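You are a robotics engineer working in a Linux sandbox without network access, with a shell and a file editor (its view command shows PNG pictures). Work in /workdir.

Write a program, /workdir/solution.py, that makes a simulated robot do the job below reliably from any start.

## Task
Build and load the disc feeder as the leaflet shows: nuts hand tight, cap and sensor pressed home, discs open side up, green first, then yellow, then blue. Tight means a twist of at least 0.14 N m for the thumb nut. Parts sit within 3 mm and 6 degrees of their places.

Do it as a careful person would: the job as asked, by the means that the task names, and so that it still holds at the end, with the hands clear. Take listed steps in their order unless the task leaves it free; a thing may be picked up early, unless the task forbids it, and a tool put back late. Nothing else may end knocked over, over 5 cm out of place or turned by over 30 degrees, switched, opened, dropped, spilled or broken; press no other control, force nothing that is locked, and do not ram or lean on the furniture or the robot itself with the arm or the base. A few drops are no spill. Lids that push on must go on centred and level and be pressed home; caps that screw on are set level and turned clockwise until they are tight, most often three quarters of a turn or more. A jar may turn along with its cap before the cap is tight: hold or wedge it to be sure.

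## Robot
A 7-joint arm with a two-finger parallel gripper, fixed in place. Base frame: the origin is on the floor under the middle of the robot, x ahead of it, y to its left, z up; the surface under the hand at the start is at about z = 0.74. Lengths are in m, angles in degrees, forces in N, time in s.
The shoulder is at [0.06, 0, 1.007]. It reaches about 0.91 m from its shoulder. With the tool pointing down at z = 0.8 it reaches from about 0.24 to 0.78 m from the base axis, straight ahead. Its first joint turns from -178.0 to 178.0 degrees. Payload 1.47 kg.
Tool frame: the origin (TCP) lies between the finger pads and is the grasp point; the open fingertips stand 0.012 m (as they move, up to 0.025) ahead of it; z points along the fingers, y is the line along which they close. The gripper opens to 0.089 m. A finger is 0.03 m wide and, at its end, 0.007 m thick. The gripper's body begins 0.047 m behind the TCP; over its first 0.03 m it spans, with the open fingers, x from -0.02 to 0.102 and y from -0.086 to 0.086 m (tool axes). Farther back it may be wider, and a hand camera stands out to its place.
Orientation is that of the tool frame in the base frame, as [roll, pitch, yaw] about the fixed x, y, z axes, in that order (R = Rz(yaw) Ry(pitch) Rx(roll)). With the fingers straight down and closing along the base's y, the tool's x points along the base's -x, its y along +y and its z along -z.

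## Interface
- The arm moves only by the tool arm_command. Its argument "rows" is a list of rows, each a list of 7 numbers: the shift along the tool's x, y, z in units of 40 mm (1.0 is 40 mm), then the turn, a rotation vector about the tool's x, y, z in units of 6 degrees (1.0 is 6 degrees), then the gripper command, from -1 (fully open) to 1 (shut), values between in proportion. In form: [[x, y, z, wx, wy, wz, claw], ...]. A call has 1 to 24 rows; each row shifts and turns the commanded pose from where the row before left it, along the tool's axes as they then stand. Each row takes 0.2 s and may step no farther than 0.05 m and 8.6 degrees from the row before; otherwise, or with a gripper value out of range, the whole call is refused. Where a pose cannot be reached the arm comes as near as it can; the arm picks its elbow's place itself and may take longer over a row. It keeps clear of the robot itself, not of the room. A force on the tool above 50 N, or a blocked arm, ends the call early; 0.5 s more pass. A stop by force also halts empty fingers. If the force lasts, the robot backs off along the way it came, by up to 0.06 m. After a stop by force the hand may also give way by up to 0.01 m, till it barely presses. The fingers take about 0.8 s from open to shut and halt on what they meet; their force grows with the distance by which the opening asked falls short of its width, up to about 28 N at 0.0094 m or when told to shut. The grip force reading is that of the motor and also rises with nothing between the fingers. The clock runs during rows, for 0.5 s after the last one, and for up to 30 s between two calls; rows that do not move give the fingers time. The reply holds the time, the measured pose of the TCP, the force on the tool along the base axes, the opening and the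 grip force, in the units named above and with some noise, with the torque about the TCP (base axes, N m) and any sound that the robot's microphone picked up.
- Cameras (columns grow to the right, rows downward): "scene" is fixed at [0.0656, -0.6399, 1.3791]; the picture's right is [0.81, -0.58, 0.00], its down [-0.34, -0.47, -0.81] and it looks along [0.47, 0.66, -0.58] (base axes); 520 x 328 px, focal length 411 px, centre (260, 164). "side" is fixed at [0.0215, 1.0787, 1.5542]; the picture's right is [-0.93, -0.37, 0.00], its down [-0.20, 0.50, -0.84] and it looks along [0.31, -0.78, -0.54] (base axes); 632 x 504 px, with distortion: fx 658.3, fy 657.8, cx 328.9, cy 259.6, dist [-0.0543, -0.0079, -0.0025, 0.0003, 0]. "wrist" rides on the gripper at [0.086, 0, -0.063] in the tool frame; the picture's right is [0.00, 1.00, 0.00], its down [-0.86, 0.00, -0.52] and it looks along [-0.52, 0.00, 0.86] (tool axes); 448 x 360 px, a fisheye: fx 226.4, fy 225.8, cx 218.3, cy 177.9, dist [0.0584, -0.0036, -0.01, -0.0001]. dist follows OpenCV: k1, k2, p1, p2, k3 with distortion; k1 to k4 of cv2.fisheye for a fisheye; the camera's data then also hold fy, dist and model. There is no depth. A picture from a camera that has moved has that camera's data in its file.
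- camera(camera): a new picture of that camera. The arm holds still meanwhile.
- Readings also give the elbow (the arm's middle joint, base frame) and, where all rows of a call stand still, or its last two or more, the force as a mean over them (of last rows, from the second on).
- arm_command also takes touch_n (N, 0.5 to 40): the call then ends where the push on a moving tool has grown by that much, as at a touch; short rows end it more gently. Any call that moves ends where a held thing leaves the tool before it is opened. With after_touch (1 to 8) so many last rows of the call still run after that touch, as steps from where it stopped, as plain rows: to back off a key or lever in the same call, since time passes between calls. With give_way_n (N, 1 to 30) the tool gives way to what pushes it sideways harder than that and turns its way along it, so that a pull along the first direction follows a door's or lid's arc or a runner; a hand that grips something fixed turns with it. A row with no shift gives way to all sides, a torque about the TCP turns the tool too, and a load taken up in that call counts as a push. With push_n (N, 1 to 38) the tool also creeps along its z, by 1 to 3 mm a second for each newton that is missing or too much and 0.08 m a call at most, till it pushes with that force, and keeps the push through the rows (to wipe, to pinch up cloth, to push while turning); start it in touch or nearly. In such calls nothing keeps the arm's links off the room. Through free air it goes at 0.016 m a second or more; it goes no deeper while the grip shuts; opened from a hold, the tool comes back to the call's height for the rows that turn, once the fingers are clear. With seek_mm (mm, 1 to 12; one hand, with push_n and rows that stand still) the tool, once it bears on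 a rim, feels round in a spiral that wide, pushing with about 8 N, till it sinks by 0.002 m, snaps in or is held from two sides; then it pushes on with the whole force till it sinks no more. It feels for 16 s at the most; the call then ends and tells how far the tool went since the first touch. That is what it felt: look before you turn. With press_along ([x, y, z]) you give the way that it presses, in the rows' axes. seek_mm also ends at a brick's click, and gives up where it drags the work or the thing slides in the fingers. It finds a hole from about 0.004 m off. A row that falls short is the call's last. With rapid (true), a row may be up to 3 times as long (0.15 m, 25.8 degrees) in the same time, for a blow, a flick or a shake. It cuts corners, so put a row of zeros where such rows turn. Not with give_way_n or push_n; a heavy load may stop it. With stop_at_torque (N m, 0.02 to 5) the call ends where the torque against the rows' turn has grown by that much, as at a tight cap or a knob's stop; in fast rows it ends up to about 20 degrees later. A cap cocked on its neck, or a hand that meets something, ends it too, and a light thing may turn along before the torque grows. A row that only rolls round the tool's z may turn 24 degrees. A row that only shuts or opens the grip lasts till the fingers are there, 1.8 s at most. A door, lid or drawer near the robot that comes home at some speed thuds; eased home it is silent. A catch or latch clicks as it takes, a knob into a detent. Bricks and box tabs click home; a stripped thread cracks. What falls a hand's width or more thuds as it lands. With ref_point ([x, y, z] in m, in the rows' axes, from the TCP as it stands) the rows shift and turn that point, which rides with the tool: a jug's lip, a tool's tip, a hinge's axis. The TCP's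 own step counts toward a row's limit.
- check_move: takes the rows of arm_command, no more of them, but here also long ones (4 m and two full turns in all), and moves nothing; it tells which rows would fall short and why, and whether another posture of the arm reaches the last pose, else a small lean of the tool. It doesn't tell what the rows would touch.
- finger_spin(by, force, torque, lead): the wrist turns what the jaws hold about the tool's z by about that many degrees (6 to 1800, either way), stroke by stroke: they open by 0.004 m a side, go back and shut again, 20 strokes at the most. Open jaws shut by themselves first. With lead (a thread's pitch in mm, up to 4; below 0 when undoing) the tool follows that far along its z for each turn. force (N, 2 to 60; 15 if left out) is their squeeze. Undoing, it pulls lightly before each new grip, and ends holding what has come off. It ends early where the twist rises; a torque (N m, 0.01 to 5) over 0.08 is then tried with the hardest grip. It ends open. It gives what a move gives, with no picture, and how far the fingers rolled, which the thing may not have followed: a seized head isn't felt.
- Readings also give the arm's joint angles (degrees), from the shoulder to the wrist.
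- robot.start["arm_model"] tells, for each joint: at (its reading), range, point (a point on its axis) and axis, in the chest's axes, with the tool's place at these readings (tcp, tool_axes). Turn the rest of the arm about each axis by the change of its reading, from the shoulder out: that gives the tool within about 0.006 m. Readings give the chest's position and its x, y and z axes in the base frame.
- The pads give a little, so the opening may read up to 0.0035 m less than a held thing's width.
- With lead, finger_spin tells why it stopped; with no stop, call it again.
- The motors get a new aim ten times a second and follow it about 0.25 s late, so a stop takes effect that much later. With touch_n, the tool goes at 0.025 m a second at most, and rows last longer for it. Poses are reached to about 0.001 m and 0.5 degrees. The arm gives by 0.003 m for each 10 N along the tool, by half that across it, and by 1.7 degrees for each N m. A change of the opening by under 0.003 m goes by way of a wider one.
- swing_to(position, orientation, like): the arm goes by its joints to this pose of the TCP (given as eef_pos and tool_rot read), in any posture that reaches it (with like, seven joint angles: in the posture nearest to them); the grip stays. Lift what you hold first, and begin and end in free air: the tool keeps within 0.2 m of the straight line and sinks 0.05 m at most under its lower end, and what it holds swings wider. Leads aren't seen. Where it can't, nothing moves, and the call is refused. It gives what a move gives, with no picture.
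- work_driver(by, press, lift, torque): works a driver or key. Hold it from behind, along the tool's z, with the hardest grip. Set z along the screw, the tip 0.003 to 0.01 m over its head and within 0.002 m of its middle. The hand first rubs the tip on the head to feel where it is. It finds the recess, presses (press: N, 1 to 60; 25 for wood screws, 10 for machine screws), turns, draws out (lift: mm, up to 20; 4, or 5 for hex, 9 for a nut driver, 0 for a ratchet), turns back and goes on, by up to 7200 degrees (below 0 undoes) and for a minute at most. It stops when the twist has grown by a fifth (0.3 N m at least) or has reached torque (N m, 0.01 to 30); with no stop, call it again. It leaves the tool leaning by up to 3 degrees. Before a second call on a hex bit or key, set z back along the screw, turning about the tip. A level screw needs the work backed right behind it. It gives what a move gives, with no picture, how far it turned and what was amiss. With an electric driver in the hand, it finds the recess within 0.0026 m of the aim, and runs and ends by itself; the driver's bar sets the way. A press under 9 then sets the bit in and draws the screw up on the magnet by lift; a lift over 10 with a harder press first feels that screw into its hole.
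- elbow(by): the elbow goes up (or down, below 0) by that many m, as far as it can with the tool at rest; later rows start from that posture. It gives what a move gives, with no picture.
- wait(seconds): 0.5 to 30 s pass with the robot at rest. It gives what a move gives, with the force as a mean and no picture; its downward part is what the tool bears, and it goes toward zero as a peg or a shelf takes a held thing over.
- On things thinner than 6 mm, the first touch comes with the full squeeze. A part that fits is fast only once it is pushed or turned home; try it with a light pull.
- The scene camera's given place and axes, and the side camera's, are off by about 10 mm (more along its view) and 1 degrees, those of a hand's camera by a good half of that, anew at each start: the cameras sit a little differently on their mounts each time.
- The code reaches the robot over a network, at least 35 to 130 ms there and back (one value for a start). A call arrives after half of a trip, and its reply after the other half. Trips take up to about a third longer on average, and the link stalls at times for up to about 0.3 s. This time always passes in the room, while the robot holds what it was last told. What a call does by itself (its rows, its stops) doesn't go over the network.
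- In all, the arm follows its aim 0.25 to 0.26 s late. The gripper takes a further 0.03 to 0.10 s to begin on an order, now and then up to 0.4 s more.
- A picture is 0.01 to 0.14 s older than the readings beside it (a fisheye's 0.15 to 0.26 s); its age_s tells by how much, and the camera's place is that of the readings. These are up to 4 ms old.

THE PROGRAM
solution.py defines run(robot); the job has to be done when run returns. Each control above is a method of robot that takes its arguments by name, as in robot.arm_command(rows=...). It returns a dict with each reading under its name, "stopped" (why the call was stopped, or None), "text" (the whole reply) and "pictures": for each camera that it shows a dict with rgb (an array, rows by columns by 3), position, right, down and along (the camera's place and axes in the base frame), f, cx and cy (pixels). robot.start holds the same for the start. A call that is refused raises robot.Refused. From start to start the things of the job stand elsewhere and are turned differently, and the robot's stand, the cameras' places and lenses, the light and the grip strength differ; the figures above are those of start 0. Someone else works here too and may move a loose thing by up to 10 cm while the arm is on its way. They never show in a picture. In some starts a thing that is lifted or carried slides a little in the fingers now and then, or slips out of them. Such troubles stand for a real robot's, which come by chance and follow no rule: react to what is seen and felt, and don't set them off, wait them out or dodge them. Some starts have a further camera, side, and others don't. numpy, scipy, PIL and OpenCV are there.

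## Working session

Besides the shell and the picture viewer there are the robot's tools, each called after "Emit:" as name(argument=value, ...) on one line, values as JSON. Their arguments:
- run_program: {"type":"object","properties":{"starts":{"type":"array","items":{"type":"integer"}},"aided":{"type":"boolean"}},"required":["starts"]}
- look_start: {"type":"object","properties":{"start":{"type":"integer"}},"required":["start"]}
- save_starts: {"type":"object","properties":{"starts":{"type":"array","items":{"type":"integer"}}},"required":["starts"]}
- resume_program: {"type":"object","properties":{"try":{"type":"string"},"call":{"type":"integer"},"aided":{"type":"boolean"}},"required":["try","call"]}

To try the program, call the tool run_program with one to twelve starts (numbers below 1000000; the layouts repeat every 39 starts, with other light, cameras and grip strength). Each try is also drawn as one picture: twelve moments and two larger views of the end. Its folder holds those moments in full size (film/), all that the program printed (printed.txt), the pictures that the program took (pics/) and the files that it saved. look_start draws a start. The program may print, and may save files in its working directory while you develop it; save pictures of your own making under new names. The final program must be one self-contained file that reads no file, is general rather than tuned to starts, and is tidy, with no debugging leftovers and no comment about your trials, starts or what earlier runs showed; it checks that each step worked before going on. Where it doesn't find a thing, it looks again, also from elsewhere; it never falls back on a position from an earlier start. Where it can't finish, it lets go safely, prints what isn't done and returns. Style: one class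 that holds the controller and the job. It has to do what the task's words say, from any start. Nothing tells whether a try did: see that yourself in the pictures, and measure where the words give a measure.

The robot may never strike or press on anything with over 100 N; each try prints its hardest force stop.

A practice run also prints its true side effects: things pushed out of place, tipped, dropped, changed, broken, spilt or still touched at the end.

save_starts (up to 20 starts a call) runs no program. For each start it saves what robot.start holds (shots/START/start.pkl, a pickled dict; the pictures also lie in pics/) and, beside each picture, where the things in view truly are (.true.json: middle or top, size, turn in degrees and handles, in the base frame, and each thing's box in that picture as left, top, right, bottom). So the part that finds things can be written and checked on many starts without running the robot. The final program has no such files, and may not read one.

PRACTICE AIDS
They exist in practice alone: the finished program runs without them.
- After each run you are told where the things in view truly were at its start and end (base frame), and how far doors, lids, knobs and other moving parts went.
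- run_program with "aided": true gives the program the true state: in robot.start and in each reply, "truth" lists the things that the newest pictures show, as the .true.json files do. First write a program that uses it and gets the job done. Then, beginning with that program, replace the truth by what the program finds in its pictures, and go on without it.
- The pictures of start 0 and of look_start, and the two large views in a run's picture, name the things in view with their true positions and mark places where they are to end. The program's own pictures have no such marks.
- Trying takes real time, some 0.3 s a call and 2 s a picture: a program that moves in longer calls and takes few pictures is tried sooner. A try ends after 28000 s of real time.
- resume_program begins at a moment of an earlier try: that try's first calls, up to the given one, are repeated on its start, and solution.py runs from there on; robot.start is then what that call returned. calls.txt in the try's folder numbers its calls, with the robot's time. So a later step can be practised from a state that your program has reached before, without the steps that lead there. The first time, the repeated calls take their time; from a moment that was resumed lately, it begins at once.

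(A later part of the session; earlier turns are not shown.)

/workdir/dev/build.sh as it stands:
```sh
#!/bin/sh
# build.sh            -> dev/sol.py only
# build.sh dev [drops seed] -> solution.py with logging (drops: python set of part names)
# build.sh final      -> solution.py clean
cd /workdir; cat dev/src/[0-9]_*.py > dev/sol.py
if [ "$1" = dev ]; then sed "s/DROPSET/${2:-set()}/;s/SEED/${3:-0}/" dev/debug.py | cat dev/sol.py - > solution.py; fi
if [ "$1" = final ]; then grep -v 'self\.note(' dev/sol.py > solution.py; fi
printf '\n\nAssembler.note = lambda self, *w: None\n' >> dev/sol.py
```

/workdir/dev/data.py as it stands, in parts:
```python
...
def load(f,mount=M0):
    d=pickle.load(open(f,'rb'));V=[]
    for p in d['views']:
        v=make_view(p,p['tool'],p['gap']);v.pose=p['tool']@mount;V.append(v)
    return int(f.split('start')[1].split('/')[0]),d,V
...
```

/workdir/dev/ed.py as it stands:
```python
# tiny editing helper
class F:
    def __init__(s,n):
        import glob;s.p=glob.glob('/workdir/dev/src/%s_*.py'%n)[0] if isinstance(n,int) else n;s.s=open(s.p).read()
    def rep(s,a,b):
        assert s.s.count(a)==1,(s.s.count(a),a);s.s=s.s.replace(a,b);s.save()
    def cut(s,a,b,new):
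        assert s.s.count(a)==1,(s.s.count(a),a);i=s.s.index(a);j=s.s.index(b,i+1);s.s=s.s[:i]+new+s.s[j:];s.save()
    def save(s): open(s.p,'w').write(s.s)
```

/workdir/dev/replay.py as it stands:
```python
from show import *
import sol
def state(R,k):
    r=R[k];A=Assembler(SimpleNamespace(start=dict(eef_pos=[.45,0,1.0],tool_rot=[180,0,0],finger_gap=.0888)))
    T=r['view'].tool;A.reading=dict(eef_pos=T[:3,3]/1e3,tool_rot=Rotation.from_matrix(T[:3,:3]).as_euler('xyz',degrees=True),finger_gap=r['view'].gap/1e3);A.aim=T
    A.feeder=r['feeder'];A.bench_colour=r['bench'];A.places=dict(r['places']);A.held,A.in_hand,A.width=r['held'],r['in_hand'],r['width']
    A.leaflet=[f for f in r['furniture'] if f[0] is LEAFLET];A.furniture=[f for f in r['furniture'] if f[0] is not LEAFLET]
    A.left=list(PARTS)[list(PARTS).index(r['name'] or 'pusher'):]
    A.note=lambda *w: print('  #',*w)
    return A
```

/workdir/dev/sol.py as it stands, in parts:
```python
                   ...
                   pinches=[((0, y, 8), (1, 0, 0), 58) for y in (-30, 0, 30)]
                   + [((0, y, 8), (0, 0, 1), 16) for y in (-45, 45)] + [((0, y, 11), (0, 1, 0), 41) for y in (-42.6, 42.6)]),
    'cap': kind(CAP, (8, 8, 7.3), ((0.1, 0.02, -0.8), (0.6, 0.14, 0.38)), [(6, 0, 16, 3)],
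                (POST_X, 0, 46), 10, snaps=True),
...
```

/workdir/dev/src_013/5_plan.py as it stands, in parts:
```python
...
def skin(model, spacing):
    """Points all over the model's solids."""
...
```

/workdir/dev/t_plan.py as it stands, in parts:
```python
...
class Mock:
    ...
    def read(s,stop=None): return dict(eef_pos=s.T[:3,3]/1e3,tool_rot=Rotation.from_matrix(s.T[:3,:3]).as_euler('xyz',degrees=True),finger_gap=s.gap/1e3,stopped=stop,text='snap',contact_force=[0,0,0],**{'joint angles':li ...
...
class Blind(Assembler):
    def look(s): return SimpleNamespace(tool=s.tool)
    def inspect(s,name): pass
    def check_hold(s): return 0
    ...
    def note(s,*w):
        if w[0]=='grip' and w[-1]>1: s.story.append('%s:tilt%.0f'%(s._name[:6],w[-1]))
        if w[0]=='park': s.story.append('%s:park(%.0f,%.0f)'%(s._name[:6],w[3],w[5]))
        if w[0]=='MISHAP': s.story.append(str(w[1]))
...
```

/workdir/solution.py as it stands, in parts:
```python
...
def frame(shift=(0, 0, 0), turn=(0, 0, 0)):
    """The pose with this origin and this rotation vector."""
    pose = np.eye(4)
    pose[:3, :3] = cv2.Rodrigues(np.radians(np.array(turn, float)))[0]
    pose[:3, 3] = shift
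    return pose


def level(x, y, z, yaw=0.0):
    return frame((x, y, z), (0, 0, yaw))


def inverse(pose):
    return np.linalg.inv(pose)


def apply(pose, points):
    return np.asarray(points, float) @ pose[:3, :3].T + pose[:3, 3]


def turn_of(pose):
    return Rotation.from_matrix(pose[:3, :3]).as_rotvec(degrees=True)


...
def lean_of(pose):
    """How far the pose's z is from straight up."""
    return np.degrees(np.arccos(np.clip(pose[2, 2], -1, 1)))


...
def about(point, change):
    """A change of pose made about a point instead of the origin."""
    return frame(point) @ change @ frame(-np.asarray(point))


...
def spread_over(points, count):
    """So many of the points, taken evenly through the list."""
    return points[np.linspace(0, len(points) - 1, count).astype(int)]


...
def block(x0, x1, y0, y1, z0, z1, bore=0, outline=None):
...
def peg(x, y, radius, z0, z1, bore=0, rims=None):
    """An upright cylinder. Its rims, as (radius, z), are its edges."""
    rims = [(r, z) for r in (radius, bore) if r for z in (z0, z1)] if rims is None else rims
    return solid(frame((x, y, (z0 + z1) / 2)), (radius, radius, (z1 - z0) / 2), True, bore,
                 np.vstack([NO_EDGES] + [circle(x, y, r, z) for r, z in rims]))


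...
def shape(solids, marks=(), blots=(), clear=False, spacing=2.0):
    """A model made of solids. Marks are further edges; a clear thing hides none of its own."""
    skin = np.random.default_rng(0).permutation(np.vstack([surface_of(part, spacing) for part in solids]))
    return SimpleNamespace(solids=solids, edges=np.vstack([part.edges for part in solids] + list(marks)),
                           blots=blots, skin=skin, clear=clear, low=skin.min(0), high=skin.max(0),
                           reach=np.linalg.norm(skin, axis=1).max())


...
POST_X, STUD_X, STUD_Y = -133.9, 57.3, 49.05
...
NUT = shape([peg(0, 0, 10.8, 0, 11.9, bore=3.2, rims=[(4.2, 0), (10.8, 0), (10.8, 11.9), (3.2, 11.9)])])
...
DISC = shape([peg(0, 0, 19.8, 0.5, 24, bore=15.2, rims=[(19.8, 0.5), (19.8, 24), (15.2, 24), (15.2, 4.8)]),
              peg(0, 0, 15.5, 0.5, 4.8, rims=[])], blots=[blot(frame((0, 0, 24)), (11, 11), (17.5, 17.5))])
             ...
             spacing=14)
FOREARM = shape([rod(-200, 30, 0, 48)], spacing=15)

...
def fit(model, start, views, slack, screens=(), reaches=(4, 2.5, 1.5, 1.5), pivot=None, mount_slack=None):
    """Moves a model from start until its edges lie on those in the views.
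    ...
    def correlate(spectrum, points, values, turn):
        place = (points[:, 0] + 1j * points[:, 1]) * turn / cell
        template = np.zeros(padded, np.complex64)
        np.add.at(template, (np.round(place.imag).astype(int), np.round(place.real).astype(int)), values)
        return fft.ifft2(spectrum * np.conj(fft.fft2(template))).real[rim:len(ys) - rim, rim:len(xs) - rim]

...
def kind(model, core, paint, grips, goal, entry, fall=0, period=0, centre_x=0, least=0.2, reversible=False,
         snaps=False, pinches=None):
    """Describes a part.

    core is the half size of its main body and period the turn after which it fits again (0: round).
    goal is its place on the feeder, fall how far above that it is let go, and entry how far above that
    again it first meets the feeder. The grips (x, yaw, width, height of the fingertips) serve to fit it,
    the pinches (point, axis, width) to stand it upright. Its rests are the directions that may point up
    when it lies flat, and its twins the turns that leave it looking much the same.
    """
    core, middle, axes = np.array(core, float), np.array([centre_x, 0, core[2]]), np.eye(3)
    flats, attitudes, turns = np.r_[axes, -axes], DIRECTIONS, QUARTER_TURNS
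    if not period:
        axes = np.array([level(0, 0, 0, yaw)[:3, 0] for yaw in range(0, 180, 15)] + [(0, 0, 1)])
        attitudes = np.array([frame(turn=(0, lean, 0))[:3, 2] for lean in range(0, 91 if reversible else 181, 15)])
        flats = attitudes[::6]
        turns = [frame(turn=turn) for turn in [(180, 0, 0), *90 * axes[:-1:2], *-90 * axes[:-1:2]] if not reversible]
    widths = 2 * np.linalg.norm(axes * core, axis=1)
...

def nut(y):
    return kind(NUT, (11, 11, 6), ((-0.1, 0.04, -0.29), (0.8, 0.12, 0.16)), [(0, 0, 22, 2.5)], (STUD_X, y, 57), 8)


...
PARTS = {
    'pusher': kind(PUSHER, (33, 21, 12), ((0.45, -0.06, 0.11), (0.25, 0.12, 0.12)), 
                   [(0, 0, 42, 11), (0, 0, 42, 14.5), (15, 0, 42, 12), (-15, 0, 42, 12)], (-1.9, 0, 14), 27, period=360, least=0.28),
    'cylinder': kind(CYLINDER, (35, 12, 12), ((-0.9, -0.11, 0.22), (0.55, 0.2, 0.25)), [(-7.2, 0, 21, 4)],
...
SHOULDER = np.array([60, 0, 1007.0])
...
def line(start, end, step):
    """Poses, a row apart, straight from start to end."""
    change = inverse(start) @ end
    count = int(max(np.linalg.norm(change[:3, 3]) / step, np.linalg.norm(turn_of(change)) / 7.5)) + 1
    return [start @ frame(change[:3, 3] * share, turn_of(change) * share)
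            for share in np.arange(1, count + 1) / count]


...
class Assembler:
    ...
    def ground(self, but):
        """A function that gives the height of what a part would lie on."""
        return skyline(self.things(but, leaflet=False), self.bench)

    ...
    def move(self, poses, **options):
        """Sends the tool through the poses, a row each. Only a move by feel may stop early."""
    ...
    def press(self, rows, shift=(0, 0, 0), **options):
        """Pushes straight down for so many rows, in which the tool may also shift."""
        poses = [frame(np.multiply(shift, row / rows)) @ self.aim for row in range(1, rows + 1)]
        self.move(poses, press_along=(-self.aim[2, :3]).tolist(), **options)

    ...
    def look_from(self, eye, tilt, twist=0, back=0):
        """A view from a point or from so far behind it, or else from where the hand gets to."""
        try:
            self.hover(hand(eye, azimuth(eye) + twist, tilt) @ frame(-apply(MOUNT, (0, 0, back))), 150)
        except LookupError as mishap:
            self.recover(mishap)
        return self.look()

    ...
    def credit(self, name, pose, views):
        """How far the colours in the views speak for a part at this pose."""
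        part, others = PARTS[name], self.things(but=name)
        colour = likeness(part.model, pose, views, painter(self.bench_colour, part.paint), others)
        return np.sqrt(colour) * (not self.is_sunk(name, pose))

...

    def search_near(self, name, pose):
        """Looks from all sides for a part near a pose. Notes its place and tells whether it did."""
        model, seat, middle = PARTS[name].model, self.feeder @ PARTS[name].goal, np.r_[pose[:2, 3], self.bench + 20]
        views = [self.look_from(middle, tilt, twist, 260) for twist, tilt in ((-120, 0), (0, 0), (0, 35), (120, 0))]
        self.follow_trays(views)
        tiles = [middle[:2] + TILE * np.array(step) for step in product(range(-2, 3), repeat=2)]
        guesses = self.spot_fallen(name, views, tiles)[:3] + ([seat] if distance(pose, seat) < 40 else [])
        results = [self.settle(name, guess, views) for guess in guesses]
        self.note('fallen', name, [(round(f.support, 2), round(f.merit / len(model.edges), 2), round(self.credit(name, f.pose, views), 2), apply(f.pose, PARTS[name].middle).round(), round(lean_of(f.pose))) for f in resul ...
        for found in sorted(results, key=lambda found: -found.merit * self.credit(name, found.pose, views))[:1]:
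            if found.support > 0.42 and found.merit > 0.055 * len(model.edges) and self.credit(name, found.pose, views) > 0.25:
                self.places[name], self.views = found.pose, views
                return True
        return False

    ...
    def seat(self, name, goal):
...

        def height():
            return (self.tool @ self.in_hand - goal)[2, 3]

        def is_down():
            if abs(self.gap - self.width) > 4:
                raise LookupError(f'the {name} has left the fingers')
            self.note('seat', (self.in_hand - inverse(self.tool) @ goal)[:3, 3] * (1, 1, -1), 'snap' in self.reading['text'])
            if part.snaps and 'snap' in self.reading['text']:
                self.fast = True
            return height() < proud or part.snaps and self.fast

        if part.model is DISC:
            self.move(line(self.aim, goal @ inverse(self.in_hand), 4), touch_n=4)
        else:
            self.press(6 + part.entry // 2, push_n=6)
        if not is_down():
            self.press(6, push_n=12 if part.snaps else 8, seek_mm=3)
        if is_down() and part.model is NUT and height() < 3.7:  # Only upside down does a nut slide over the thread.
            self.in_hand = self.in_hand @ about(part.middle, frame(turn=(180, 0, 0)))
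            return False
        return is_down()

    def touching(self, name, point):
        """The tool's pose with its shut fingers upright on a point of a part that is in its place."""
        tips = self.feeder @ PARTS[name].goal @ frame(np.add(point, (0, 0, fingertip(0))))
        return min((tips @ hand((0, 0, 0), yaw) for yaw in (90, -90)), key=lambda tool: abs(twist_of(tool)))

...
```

```bash
cd /workdir; for d in runs/027_* runs/029* runs/034*; do echo -n "$(basename $d) "; awk '/== install/{n=($0~/cap/)} n&&/press<seat/{s=$0; sub(/.*F \[/,"F[",s); sub(/\] gap.*/,"]",s); printf "%s ",s} n&&/# seat|# snapped|# home/{sub(/  # /,"");gsub(/  +/," ");printf "%s | ",$0}' $d/log.txt; echo; done | cut -c1-220
```

```text
027_start42 F[-0.8 -1.2  5.6] seat [-0.1 0.43 1.61] False | F[ 0.2  1.  -0.1] home cap 0.74 [-0.22 -0.04 1.73 0.05] | 
027_start43 
027_start44 F[-0.2 -3.1  6.3] seat [-0.38 -0.52 1.31] False | F[-0.1  0.1  1.8] home cap 0.63 [-0.09 0.19 0.31 0.58] | 
027_start46 F[-2.4 -1.3  5.8] seat [-0.63 -0.43 1.27] False | F[-0.6  0.1 -1.2] home cap 0.80 [0.05 0.26 1.59 0.11] | 
027_start47 F[-1.5 -2.6  5.9] seat [-0.27 0.52 1.69] False | F[-0.2 -0.5  0.6] home cap 0.67 [-0.14 -0.19 1.52 0.09] | 
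027_start50 F[-1.  -2.9  6.4] seat [-0.12 0.68 1.78] False | F[-1.  -0.7  1.6] home cap 0.66 [-0.18 -0.11 1.43 0.07] | 
027_start52 F[ 0.4 -4.3  5.8] seat [-0.59 0.58 1.02] False | F[ 1.  -0.2  0.5] home cap 0.71 [-0.16 0.21 1.77 0.16] | 
027_start54 F[-2.2  1.8  6.5] seat [-0.57 -0.47 1.46] False | F[0.7 0.7 0.7] home cap 0.76 [ 0.02 -0.06 1.53 0.22] | 
027_start57 F[-0.3 -2.   5.9] seat [ 0.45 -0.37 1.69] False | F[0.7 0.5 0.1] home cap 0.45 [-0.06 -0.02 0.89 0.11] | 
027_start60 F[-2.1 -2.2  6.7] seat [0.07 0.85 2.1 ] False | F[0.1 0.1 1.1] home cap 0.75 [-0.13 0.18 1.52 0.18] | 
027_start70 F[-1.2 -0.4  5.9] seat [-0.44 -0.86 2.08] False | F[ 0.2 -0.7  1.2] F[-0.3 -3.   6.5] seat [-0.77 0.6 1.38] False | F[ 0.8 -0.6  0.5] home cap 0.81 [-0.15 0.53 1.6 0.35] | 
027_start76 F[-3.3 -2.1  6.9] seat [-0.01 -0.47 2.34] False | F[-0.3 -0.3  0. ] F[ 1.3 -2.7  6.1] seat [-1.66 0.52 0.81] False | F[1.4 0.5 0. ] home cap 0.69 [-0.1 0.54 1.53 0.14] | 
029_start39 F[-3.1 -0.6  7.3] seat [-0.19 0.02 1.88] False | snapped [0.66 0.82 0.81] True | home cap 0.70 [ 0.03 -0.15 1.49 0.42] | 
029_start45 F[ 2.5 -2.9  1.2] seat [-1.33 0.27 1.1 ] False | snapped [0.38 0.55 1.29] True | home cap 0.71 [-0.06 0.01 1.41 0.24] | 
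029_start48 F[-2.7 -2.   6.2] seat [-0.59 -0.23 1.36] False | snapped [-0.2 1.02 1.4 ] True | home cap 0.67 [ 0.06 -0.11 1.02 0.39] | 
029_start55 F[-1.8 -1.5  5.3] seat [-1.2 -0.09 5.71] False | F[ 1.3 -1.2  0.7] seat [-1.6 -0.72 -0.45] True | home cap 0.86 [-0.05 0.04 1.37 0.26] | 
029_start58 F[-1.7 -2.4  6.7] seat [-0.03 -0.15 1.93] False | snapped [0.35 0.93 1.71] True | home cap 0.58 [-0.08 -0.09 1.05 0.24] | 
029_start59 F[-2.6  0.3  6.1] seat [-0.59 -0.56 1.21] False | snapped [0.2 1.02 1.36] True | home cap 0.52 [-0.08 -0.06 0.39 0.25] | 
029_start61 F[-1.4 -0.9  5.9] seat [-0.15 0.48 2.13] False | snapped [0.46 0.19 1.84] True | home cap 0.72 [-0.1 0.02 1.5 0.42] | 
029_start62 F[-1.1 -2.4  6.5] seat [-0.2 0.71 1.86] False | snapped [0.51 0.38 1.41] True | home cap 0.68 [-0.1 -0.12 0.79 0.61] | 
029_start63 F[-3.2 -1.5  6. ] seat [-0.46 -0.16 1.73] False | snapped [0.63 0.19 1.53] True | home cap 0.75 [-0.1 0. 1.45 0.64] | 
029_start64 F[-1.9 -0.9  5.6] seat [1.9 0.59 1.79] False | F[-4.1  0.1  5. ] seat [-0.75 -0.69 1.09] False | snapped [0.41 0.31 2.66] True | home cap 0.65 [-0.05 -0.13 1.68 0.56] | 
029_start65 F[-3.7  0.7  5.7] seat [-0.77 -0.57 1.38] False | snapped [0.56 0.8 0.91] True | home cap 0.66 [-0.08 -0.12 1.17 0.49] | 
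029_start82 F[ 2.1 -0.9  5. ] seat [-0.42 0.56 2.14] False | snapped [0.74 0.76 1.19] True | home cap 0.66 [ 0.02 -0.08 1.27 0.12] | 
034_start103 F[-0.9 -3.6  6.7] seat [-1.31 0.37 0.73] False | snapped [0.93 0.32 1.73] True | home cap 0.70 [ 0.01 -0.16 0.77 0.76] | 
034_start106 F[-1.5 -4.3  7.3] seat [-0.56 -0.46 1.4 ] False | snapped [-0.02 0.29 2.98] True | home cap 0.73 [ 0.03 -0.06 1.77 0.76] | 
034_start107 F[-1.9 -0.3  4.9] seat [-0.28 -0.34 1.12] False | snapped [-0.42 1.56 1.24] True | home cap 0.69 [ 0.14 -0.14 0.34 0.47] | 
034_start108 F[-2.6  1.4  7. ] seat [-0.67 -0.5 0.15] False | snapped [0.99 0.37 1.16] True | home cap 0.49 [ 0.07 -0.05 1.05 0.15] | 
034_start110 F[ 1.2 -4.   6.3] seat [-0.96 0.57 0.87] False | snapped [0.54 0.1 1.1 ] True | home cap 0.72 [ 0.15 -0.05 1.07 0.17] | 
034_start111 F[-2.3 -2.9  6.7] seat [ 0.09 -0.65 1.63] False | snapped [1.38 0.84 1.97] False | F[-1.7 -1.   6.6] seat [-0.16 0.81 1.59] False | snapped [0.58 1.14 0.57] True | home cap 0.58 [-0.02 -0.09 0.97 0.34] | 
034_start112 F[ 0.8 -3.   5.5] seat [-0.69 0.16 1.52] False | snapped [0.11 0.29 1.86] True | home cap 0.58 [ 0.16 -0.09 1.3 0.14] | 
034_start113 F[-1.9 -0.5  5. ] seat [-0.32 0.58 1.64] False | snapped [0.71 0.03 1.32] True | home cap 0.68 [-0.01 -0.09 0.85 0.33] | 
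034_start114 F[-2.8  1.6  7.1] seat [-1.22 -0.73 0.32] False | snapped [1.22 0.74 1.12] True | home cap 0.41 [ 0.06 -0.01 0.15 0.02] | 
034_start116 F[-3.2 -1.9  7.4] seat [-0.85 0.12 1.22] False | snapped [0.23 1.1 2.03] True | home cap 0.71 [ 0.11 -0.12 1.4 0.54] | 
034_start123 F[ 0.5 -1.8  6.3] seat [-0.91 0.66 0.6 ] False | snapped [1.13 0.07 1.18] True | home cap 0.67 [ 0.18 -0.08 1.18 0.22] | 
034_start135 F[-2.  -0.7  7.2] seat [-0.51 -0.39 0.77] False | snapped [-0.01 0.5 1.52] True | home cap 0.70 [-0.07 -0.13 0.63 0.55] | 
```

```bash
cd /workdir; cat > /tmp/e.py <<'EOF'
from ed import *
f=F(5)
f.rep("""                   + [((0, y, 8), (0, 0, 1), 16) for y in (-45, 45)] + [((0, y, 11), (0, 1, 0), 41) for y in (-42.6, 42.6)]),""",
"""                   + [((0, y, 8), (0, 0, 1), 16) for y in (-45, 45)]
                   + [((0, y, 5), (0, 1, 0), 47.7) for y in (-39.2, 39.2)]),""")
EOF
cd dev; PYTHONPATH=$PYTHONPATH:. python3 /tmp/e.py; cd ..; dev/build.sh; grep -v 'self\.note(' dev/sol.py | awk 'length>120{print NR": "length": "$0} / $/{print "TRAIL "NR}'; python3 - <<'EOF'
import pickle,glob,numpy as np
S=[]
for f in sorted(glob.glob('/workdir/shots/*/start.pkl')):
    s=pickle.load(open(f,'rb'))
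    S.append(np.r_[s['chest position'],s['eef_pos'],s['tool_rot']])
S=np.array(S);print(len(S),S.min(0),S.max(0))
EOF
python3 -m pyflakes --version 2>&1 | head -1
```

```text
310: 121: PALM = shape([block(-20, 20, -52, 52, -77, -47), block(-38, 38, -56, 56, -150, -77), block(-54, -38, -22, 22, -125, -77),
561: 122:             score = np.sqrt(np.maximum(score, 0) * np.maximum(correlate(paint_map, np.r_[face, border], values, turn), 0))
714: 123:         pinches=[(middle, axis, width) for axis, width in zip(axes, widths) if width < 70] if pinches is None else pinches,
715: 128:         twins=[about(middle, turn) for turn in turns if np.abs(np.linalg.norm(turn[:3, :3] * core, axis=1) - core).max() < 1.5],
724: 129:     return kind(DISC, (20, 20, 12), paint, [(0, 0, 40, 11), (0, 0, 40, 14.5)], (STUD_X, 0, 14 + 24 * layer), 9, 104 - 24 * layer)
TRAIL 728
729: 133:                    [(0, 0, 42, 11), (0, 0, 42, 14.5), (15, 0, 42, 12), (-15, 0, 42, 12)], (-1.9, 0, 14), 27, period=360, least=0.28),
1153: 125:                 views = [self.look_from(apply(level(*SHOULDER, angle), (450, 0, 160)), tilt) for angle in range(-90, 91, 30)]
1228: 124:         results = [fit(part.model, pose, views, (4, 4, 4, 8, 8, 8), others, (5, 3, 2, 1.5), frame(apply(pose, part.middle)))
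1230: 127:         return [found.pose for found in sorted(results, key=lambda found: -found.merit * self.credit(name, found.pose, views))]
1241: 127:             if found.support > 0.42 and found.merit > 0.055 * len(model.edges) and self.credit(name, found.pose, views) > 0.25:
1252: 132:         tiles = [centre for centre in tiles if (np.abs(apply(inverse(self.feeder), (*centre, 0))[:2] - (0, 50)) < (560, 350)).all()]
1268: 125:             propped = np.ptp(ground(apply(free.pose, part.corners))) > 2 or abs(lean_of(free.pose) - lean_of(flat.pose)) > 11
1485: 124:         self.in_hand = frame((inverse(self.tool) @ place)[:3, 3] * (1, 0, 1) + in_hand[:3, 3] * (0, 1, 0), turn_of(in_hand))
1501: 123:         touching = points[(np.abs(points[:, 0]) < 16) & (points[:, 2] < tip) & (np.abs(points[:, 1]) > self.width / 2 - 2)]
39 [-2.0000e-04 -3.0000e-04  1.0067e+00 -1.3120e-01 -2.9770e-01  1.0034e+00
 -1.8000e+02  0.0000e+00 -1.8000e+02] [2.0000e-04 3.0000e-04 1.0071e+00 4.9140e-01 5.0500e-01 1.1125e+00
 1.8000e+02 1.0000e-01 1.8000e+02]
python3.13: No module named pyflakes
```

```bash
cd /workdir; cat > /tmp/e.py <<'EOF'
from ed import *
f=F(2)
f.cut("PALM = shape(","FOREARM =","""PALM = shape([block(-20, 20, -52, 52, -77, -47), block(-38, 38, -56, 56, -150, -77),
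              block(-54, -38, -22, 22, -125, -77), block(68, 104, -19, 19, -85, -47),
              block(38, 84, -10, 10, -125, -70), peg(0, 0, 48, -295, -150)], spacing=14)
""")
f=F(4)
f.rep("""            score = np.sqrt(np.maximum(score, 0) * np.maximum(correlate(paint_map, np.r_[face, border], values, turn), 0))
""","""            painted = correlate(paint_map, np.r_[face, border], values, turn)
            score = np.sqrt(np.maximum(score, 0) * np.maximum(painted, 0))
""")
f=F(5)
f.cut("    return SimpleNamespace(\n        model=model, middle","def nut(y)","""    if pinches is None:
        pinches = [(middle, axis, width) for axis, width in zip(axes, widths) if width < 70]
    twins = [about(middle, turn) for turn in turns
             if np.abs(np.linalg.norm(turn[:3, :3] * core, axis=1) - core).max() < 1.5]
    return SimpleNamespace(
        model=model, middle=middle, core=core, paint=paint, grips=grips, goal=level(*goal), entry=entry, fall=fall,
        period=period, flats=flats, attitudes=attitudes, least=least, reversible=reversible, snaps=snaps,
        rests=rests, heights=heights, pinches=pinches, twins=twins,
        tipping=np.degrees(np.arctan2(footing, heights)), steps=1 - (np.abs(rests) if reversible else rests)[:, 2],
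        corners=np.r_[spread_over(model.edges[:, :3], 250), model.skin[:80]])


""")
f.rep("(STUD_X, 0, 14 + 24 * layer), 9, 104 - 24 * layer)","(STUD_X, 0, 14 + 24 * layer), 9,\n                fall=104 - 24 * layer)")
f.rep("(0.25, 0.12, 0.12)), \n","(0.25, 0.12, 0.12)),\n")
f.rep("(-15, 0, 42, 12)], (-1.9, 0, 14), 27, period=360, least=0.28),","(-15, 0, 42, 12)],\n                   (-1.9, 0, 14), 27, period=360, least=0.28),")
f.rep("""    when it lies flat, and its twins the turns that leave it looking much the same.
""","""    when it lies flat, and its twins the turns that leave it looking much the same. least is the lowest
    rating at which a sighting of it counts.
""")
f=F(6)
f.rep("""                views = [self.look_from(apply(level(*SHOULDER, angle), (450, 0, 160)), tilt) for angle in range(-90, 91, 30)]
""","""                views = [self.look_from(apply(level(*SHOULDER, angle), (450, 0, 160)), tilt)
                         for angle in range(-90, 91, 30)]
""")
f.cut("        results = [fit(part.model, pose, views, (4, 4, 4, 8, 8, 8)","    def search_near","""        results = [fit(part.model, pose, views, (4, 4, 4, 8, 8, 8), others, (5, 3, 2, 1.5),
                       frame(apply(pose, part.middle))) for _, pose in sightings]
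        results.sort(key=lambda found: -found.merit * self.credit(name, found.pose, views))
        return [found.pose for found in results]

""")
f.rep("""            if found.support > 0.42 and found.merit > 0.055 * len(model.edges) and self.credit(name, found.pose, views) > 0.25:
""","""            if (found.support > 0.42 and found.merit > 0.055 * len(model.edges)
                    and self.credit(name, found.pose, views) > 0.25):
""")
f.rep("""        tiles = [centre for centre in tiles if (np.abs(apply(inverse(self.feeder), (*centre, 0))[:2] - (0, 50)) < (560, 350)).all()]
""","""        tiles = [centre for centre in tiles
                 if (np.abs(apply(inverse(self.feeder), (*centre, 0))[:2] - (0, 50)) < (560, 350)).all()]
""")
f.rep("""            propped = np.ptp(ground(apply(free.pose, part.corners))) > 2 or abs(lean_of(free.pose) - lean_of(flat.pose)) > 11
""","""            propped = (np.ptp(ground(apply(free.pose, part.corners))) > 2
                       or abs(lean_of(free.pose) - lean_of(flat.pose)) > 11)
""")
f.rep("""        self.in_hand = frame((inverse(self.tool) @ place)[:3, 3] * (1, 0, 1) + in_hand[:3, 3] * (0, 1, 0), turn_of(in_hand))
""","""        x, _, z = (inverse(self.tool) @ place)[:3, 3]
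        self.in_hand = frame((x, in_hand[1, 3], z), turn_of(in_hand))  # The fingers centre the part along y.
""")
f.rep("""        touching = points[(np.abs(points[:, 0]) < 16) & (points[:, 2] < tip) & (np.abs(points[:, 1]) > self.width / 2 - 2)]
""","""        x, y, z = points.T
        touching = points[(np.abs(x) < 16) & (np.abs(y) > self.width / 2 - 2) & (z < tip)]
""")
f.cut("        def height():\n","    def touching(self","""        def height():
            \"\"\"How far above its goal the part is. Notes whether it was heard to snap in.\"\"\"
            if abs(self.gap - self.width) > 4:
                raise LookupError(f'the {name} has left the fingers')
            self.note('seat', (self.in_hand - inverse(self.tool) @ goal)[:3, 3] * (1, 1, -1), 'snap' in self.reading['text'])
            if part.snaps and 'snap' in self.reading['text']:
                self.fast = True
            return 0 if part.snaps and self.fast else (self.tool @ self.in_hand - goal)[2, 3]

        if part.model is DISC:
            self.move(line(self.aim, goal @ inverse(self.in_hand), 4), touch_n=4)
        else:
            self.press(6 + part.entry // 2, push_n=6)
        if height() > proud:
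            self.press(6, push_n=12 if part.snaps else 8, seek_mm=3)
        if part.model is NUT and height() < 3.7:  # Only upside down does a nut slide over the thread.
            self.in_hand = self.in_hand @ about(part.middle, frame(turn=(180, 0, 0)))
            return False
        return height() <= proud

""")
EOF
cd dev; PYTHONPATH=$PYTHONPATH:. python3 /tmp/e.py; cd ..; dev/build.sh final; awk 'length>120{print NR": "length": "$0} / $/{print "TRAIL "NR}' solution.py; python3 - <<'EOF'
import ast,re,collections
src=open('/workdir/solution.py').read();t=ast.parse(src)
names=collections.Counter(re.findall(r'[A-Za-z_]\w*',src))
for n in ast.walk(t):
    if isinstance(n,(ast.FunctionDef,)):
        if names[n.name]<2: print('unused def',n.name)
        st={x.id for x in ast.walk(n) if isinstance(x,ast.Name) and isinstance(x.ctx,ast.Store)}|{a.arg for a in n.args.args}
        ld={x.id for x in ast.walk(n) if isinstance(x,ast.Name) and isinstance(x.ctx,ast.Load)}
        if st-ld-{'_','self'}: print(n.name,st-ld-{'_','self'})
for n in t.body:
    if isinstance(n,ast.Assign):
        for x in ast.walk(n.targets[0]):
            if isinstance(x,ast.Name) and names[x.id]<2: print('unused',x.id)
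    if isinstance(n,(ast.Import,ast.ImportFrom)):
        for a in n.names:
            if names[a.asname or a.name]<2: print('unused import',a.name)
print(re.findall(r'\n\n\n\n',src), len(src.splitlines()))
for k in ('flats','attitudes','least','reversible','snaps','rests','heights','pinches','twins','tipping','steps','corners','core','fall','entry'):
    print(k,len(re.findall(r'\.'+k+r'\b',src)),end='; ')
EOF
grep -n "#" solution.py | grep -v "# -----" | cut -c1-170; sed -n 1,30p dev/t_plan.py
```

```text
unused def run
unused def __init__
[] 1750
flats 1; attitudes 1; least 1; reversible 1; snaps 7; rests 3; heights 2; pinches 1; twins 1; tipping 2; steps 1; corners 14; core 1; fall 1; entry 3; 972:STRAY = 2.1  # The lowest disc is put right if it is seen to lie this far off its place.
984:        self.aim = self.tool  # the commanded pose
985:        self.opening = OPEN  # the commanded opening
986:        self.mount = MOUNT  # the hand camera's pose on the tool
989:        self.leaflet = []  # as (model, pose), like the furniture
991:        self.places = {}  # the pose of each part
992:        self.left = list(PARTS)  # the parts still to be fitted; the first is in work
993:        self.views = []  # close views of the part in work as it now lies
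994:        self.misses = []  # tool poses at which a grip on it has failed
995:        self.fast = False  # whether it is known to be fastened, or needs no fastening
998:    # The state of things
1034:    # Moving
1088:        astray = skyline(self.loose_parts(), self.bench, 110)  # Loose parts may have been moved.
1114:    # Looking
1332:    # Planning
1401:                # A disc tends to bounce the way the fingers open, so they should open across the channel.
1426:    # Handling
1454:        self.misses.append(tool)  # It counts as a miss until the part is lifted.
1497:        self.in_hand = frame((x, in_hand[1, 3], z), turn_of(in_hand))  # The fingers centre the part along y.
1600:        if part.model is NUT and height() < 3.7:  # Only upside down does a nut slide over the thread.
1704:        x, y = offset * (1 + 0.8 / np.linalg.norm(offset))  # The fingers give a little before the disc follows.
# planner and flow on all layouts from the true places, with a kinematic mock
from replay import *
import json,time,sol
def layout(st):
    T={}
    for f in glob.glob('/workdir/shots/%d/pics/*.true.json'%st):
        d=json.load(open(f))
        for t in (d if isinstance(d,list) else d['things']): T[(t['name'],round(t['centre'][0],2),round(t['centre'][1],2))]=t
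    return list(T.values())
FE=pickle.load(open('/workdir/tmp/feed0.pkl','rb'))
class Mock:
    Refused=KeyError
    def __init__(s): s.T=hand((450,0,1050),0);s.q=posture(s.T);s.gap=OPEN;s.start=s.read();s.calls=0;s.low=(99,'');s.far=0;s.swings=0;s.j=np.zeros(7);s.high=0
    def read(s,stop=None): return dict(eef_pos=s.T[:3,3]/1e3,tool_rot=Rotation.from_matrix(s.T[:3,:3]).as_euler('xyz',degrees=True),finger_gap=s.gap/1e3,stopped=stop,text='snap',contact_force=[0,0,0],**{'joint angles':list(s.q)})
    def check(s,who):
        A=s.A;P=hull(s.T,s.gap)
        if who!='travel': s.q,m=solve(s.T,s.q);s.far+=m>1;return
        c=min(clearance(P,A.things(),10),P[:,2].min()-740+9)
        if c<s.low[0]: s.low=(round(float(c),1),A._name+':'+sys._getframe(4).f_code.co_name)
        s.j=np.maximum(s.j,np.abs(s.q))
        if A.held:
            P=apply(s.T@A.in_hand,PARTS[A.held].corners);c=clearance(P,A.things(),10)+3
            if c<s.low[0]: s.low=(round(float(c),1),A._name+':cargo')
    def arm_command(s,rows,**o):
        s.calls+=1
        for r in rows:
            assert np.linalg.norm(r[:3])*40<=50 and np.linalg.norm(r[3:6])*6<=8.6,r
            s.T=s.T@frame(np.array(r[:3])*40,np.array(r[3:6])*6);g=OPEN*(1-r[6])/2
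            w=s.A.width if s.A.held else s.A._w if sys._getframe(3).f_code.co_name=='pick' and sys._getframe(2).f_code.co_name=='set_fingers' else 0
            s.gap=max(g,w);s.check('rows')
```

```bash
cd /workdir; OMP_NUM_THREADS=1 timeout 400 python3 dev/t_plan.py 1 2 2>&1 | tail -8 | cut -c1-250; python3 -c "import solution"; md5sum solution.py; cp solution.py dev/final_036.py
```

```text
1 calls 1626 1198 low (9.3, 'bridge:reach_for') far 0 j3,5 [4. 7.] ['first :park(0,180)', 'first :tilt10', 'first :park(60,110)', 'first :park(60,30)', 'first :park(0,180)', 'first :tilt10', 'first :park(60,110)', 'first :park(60,30)', 'first :park(0
ae5653fa45fb438d9afb249145977f54  solution.py
```

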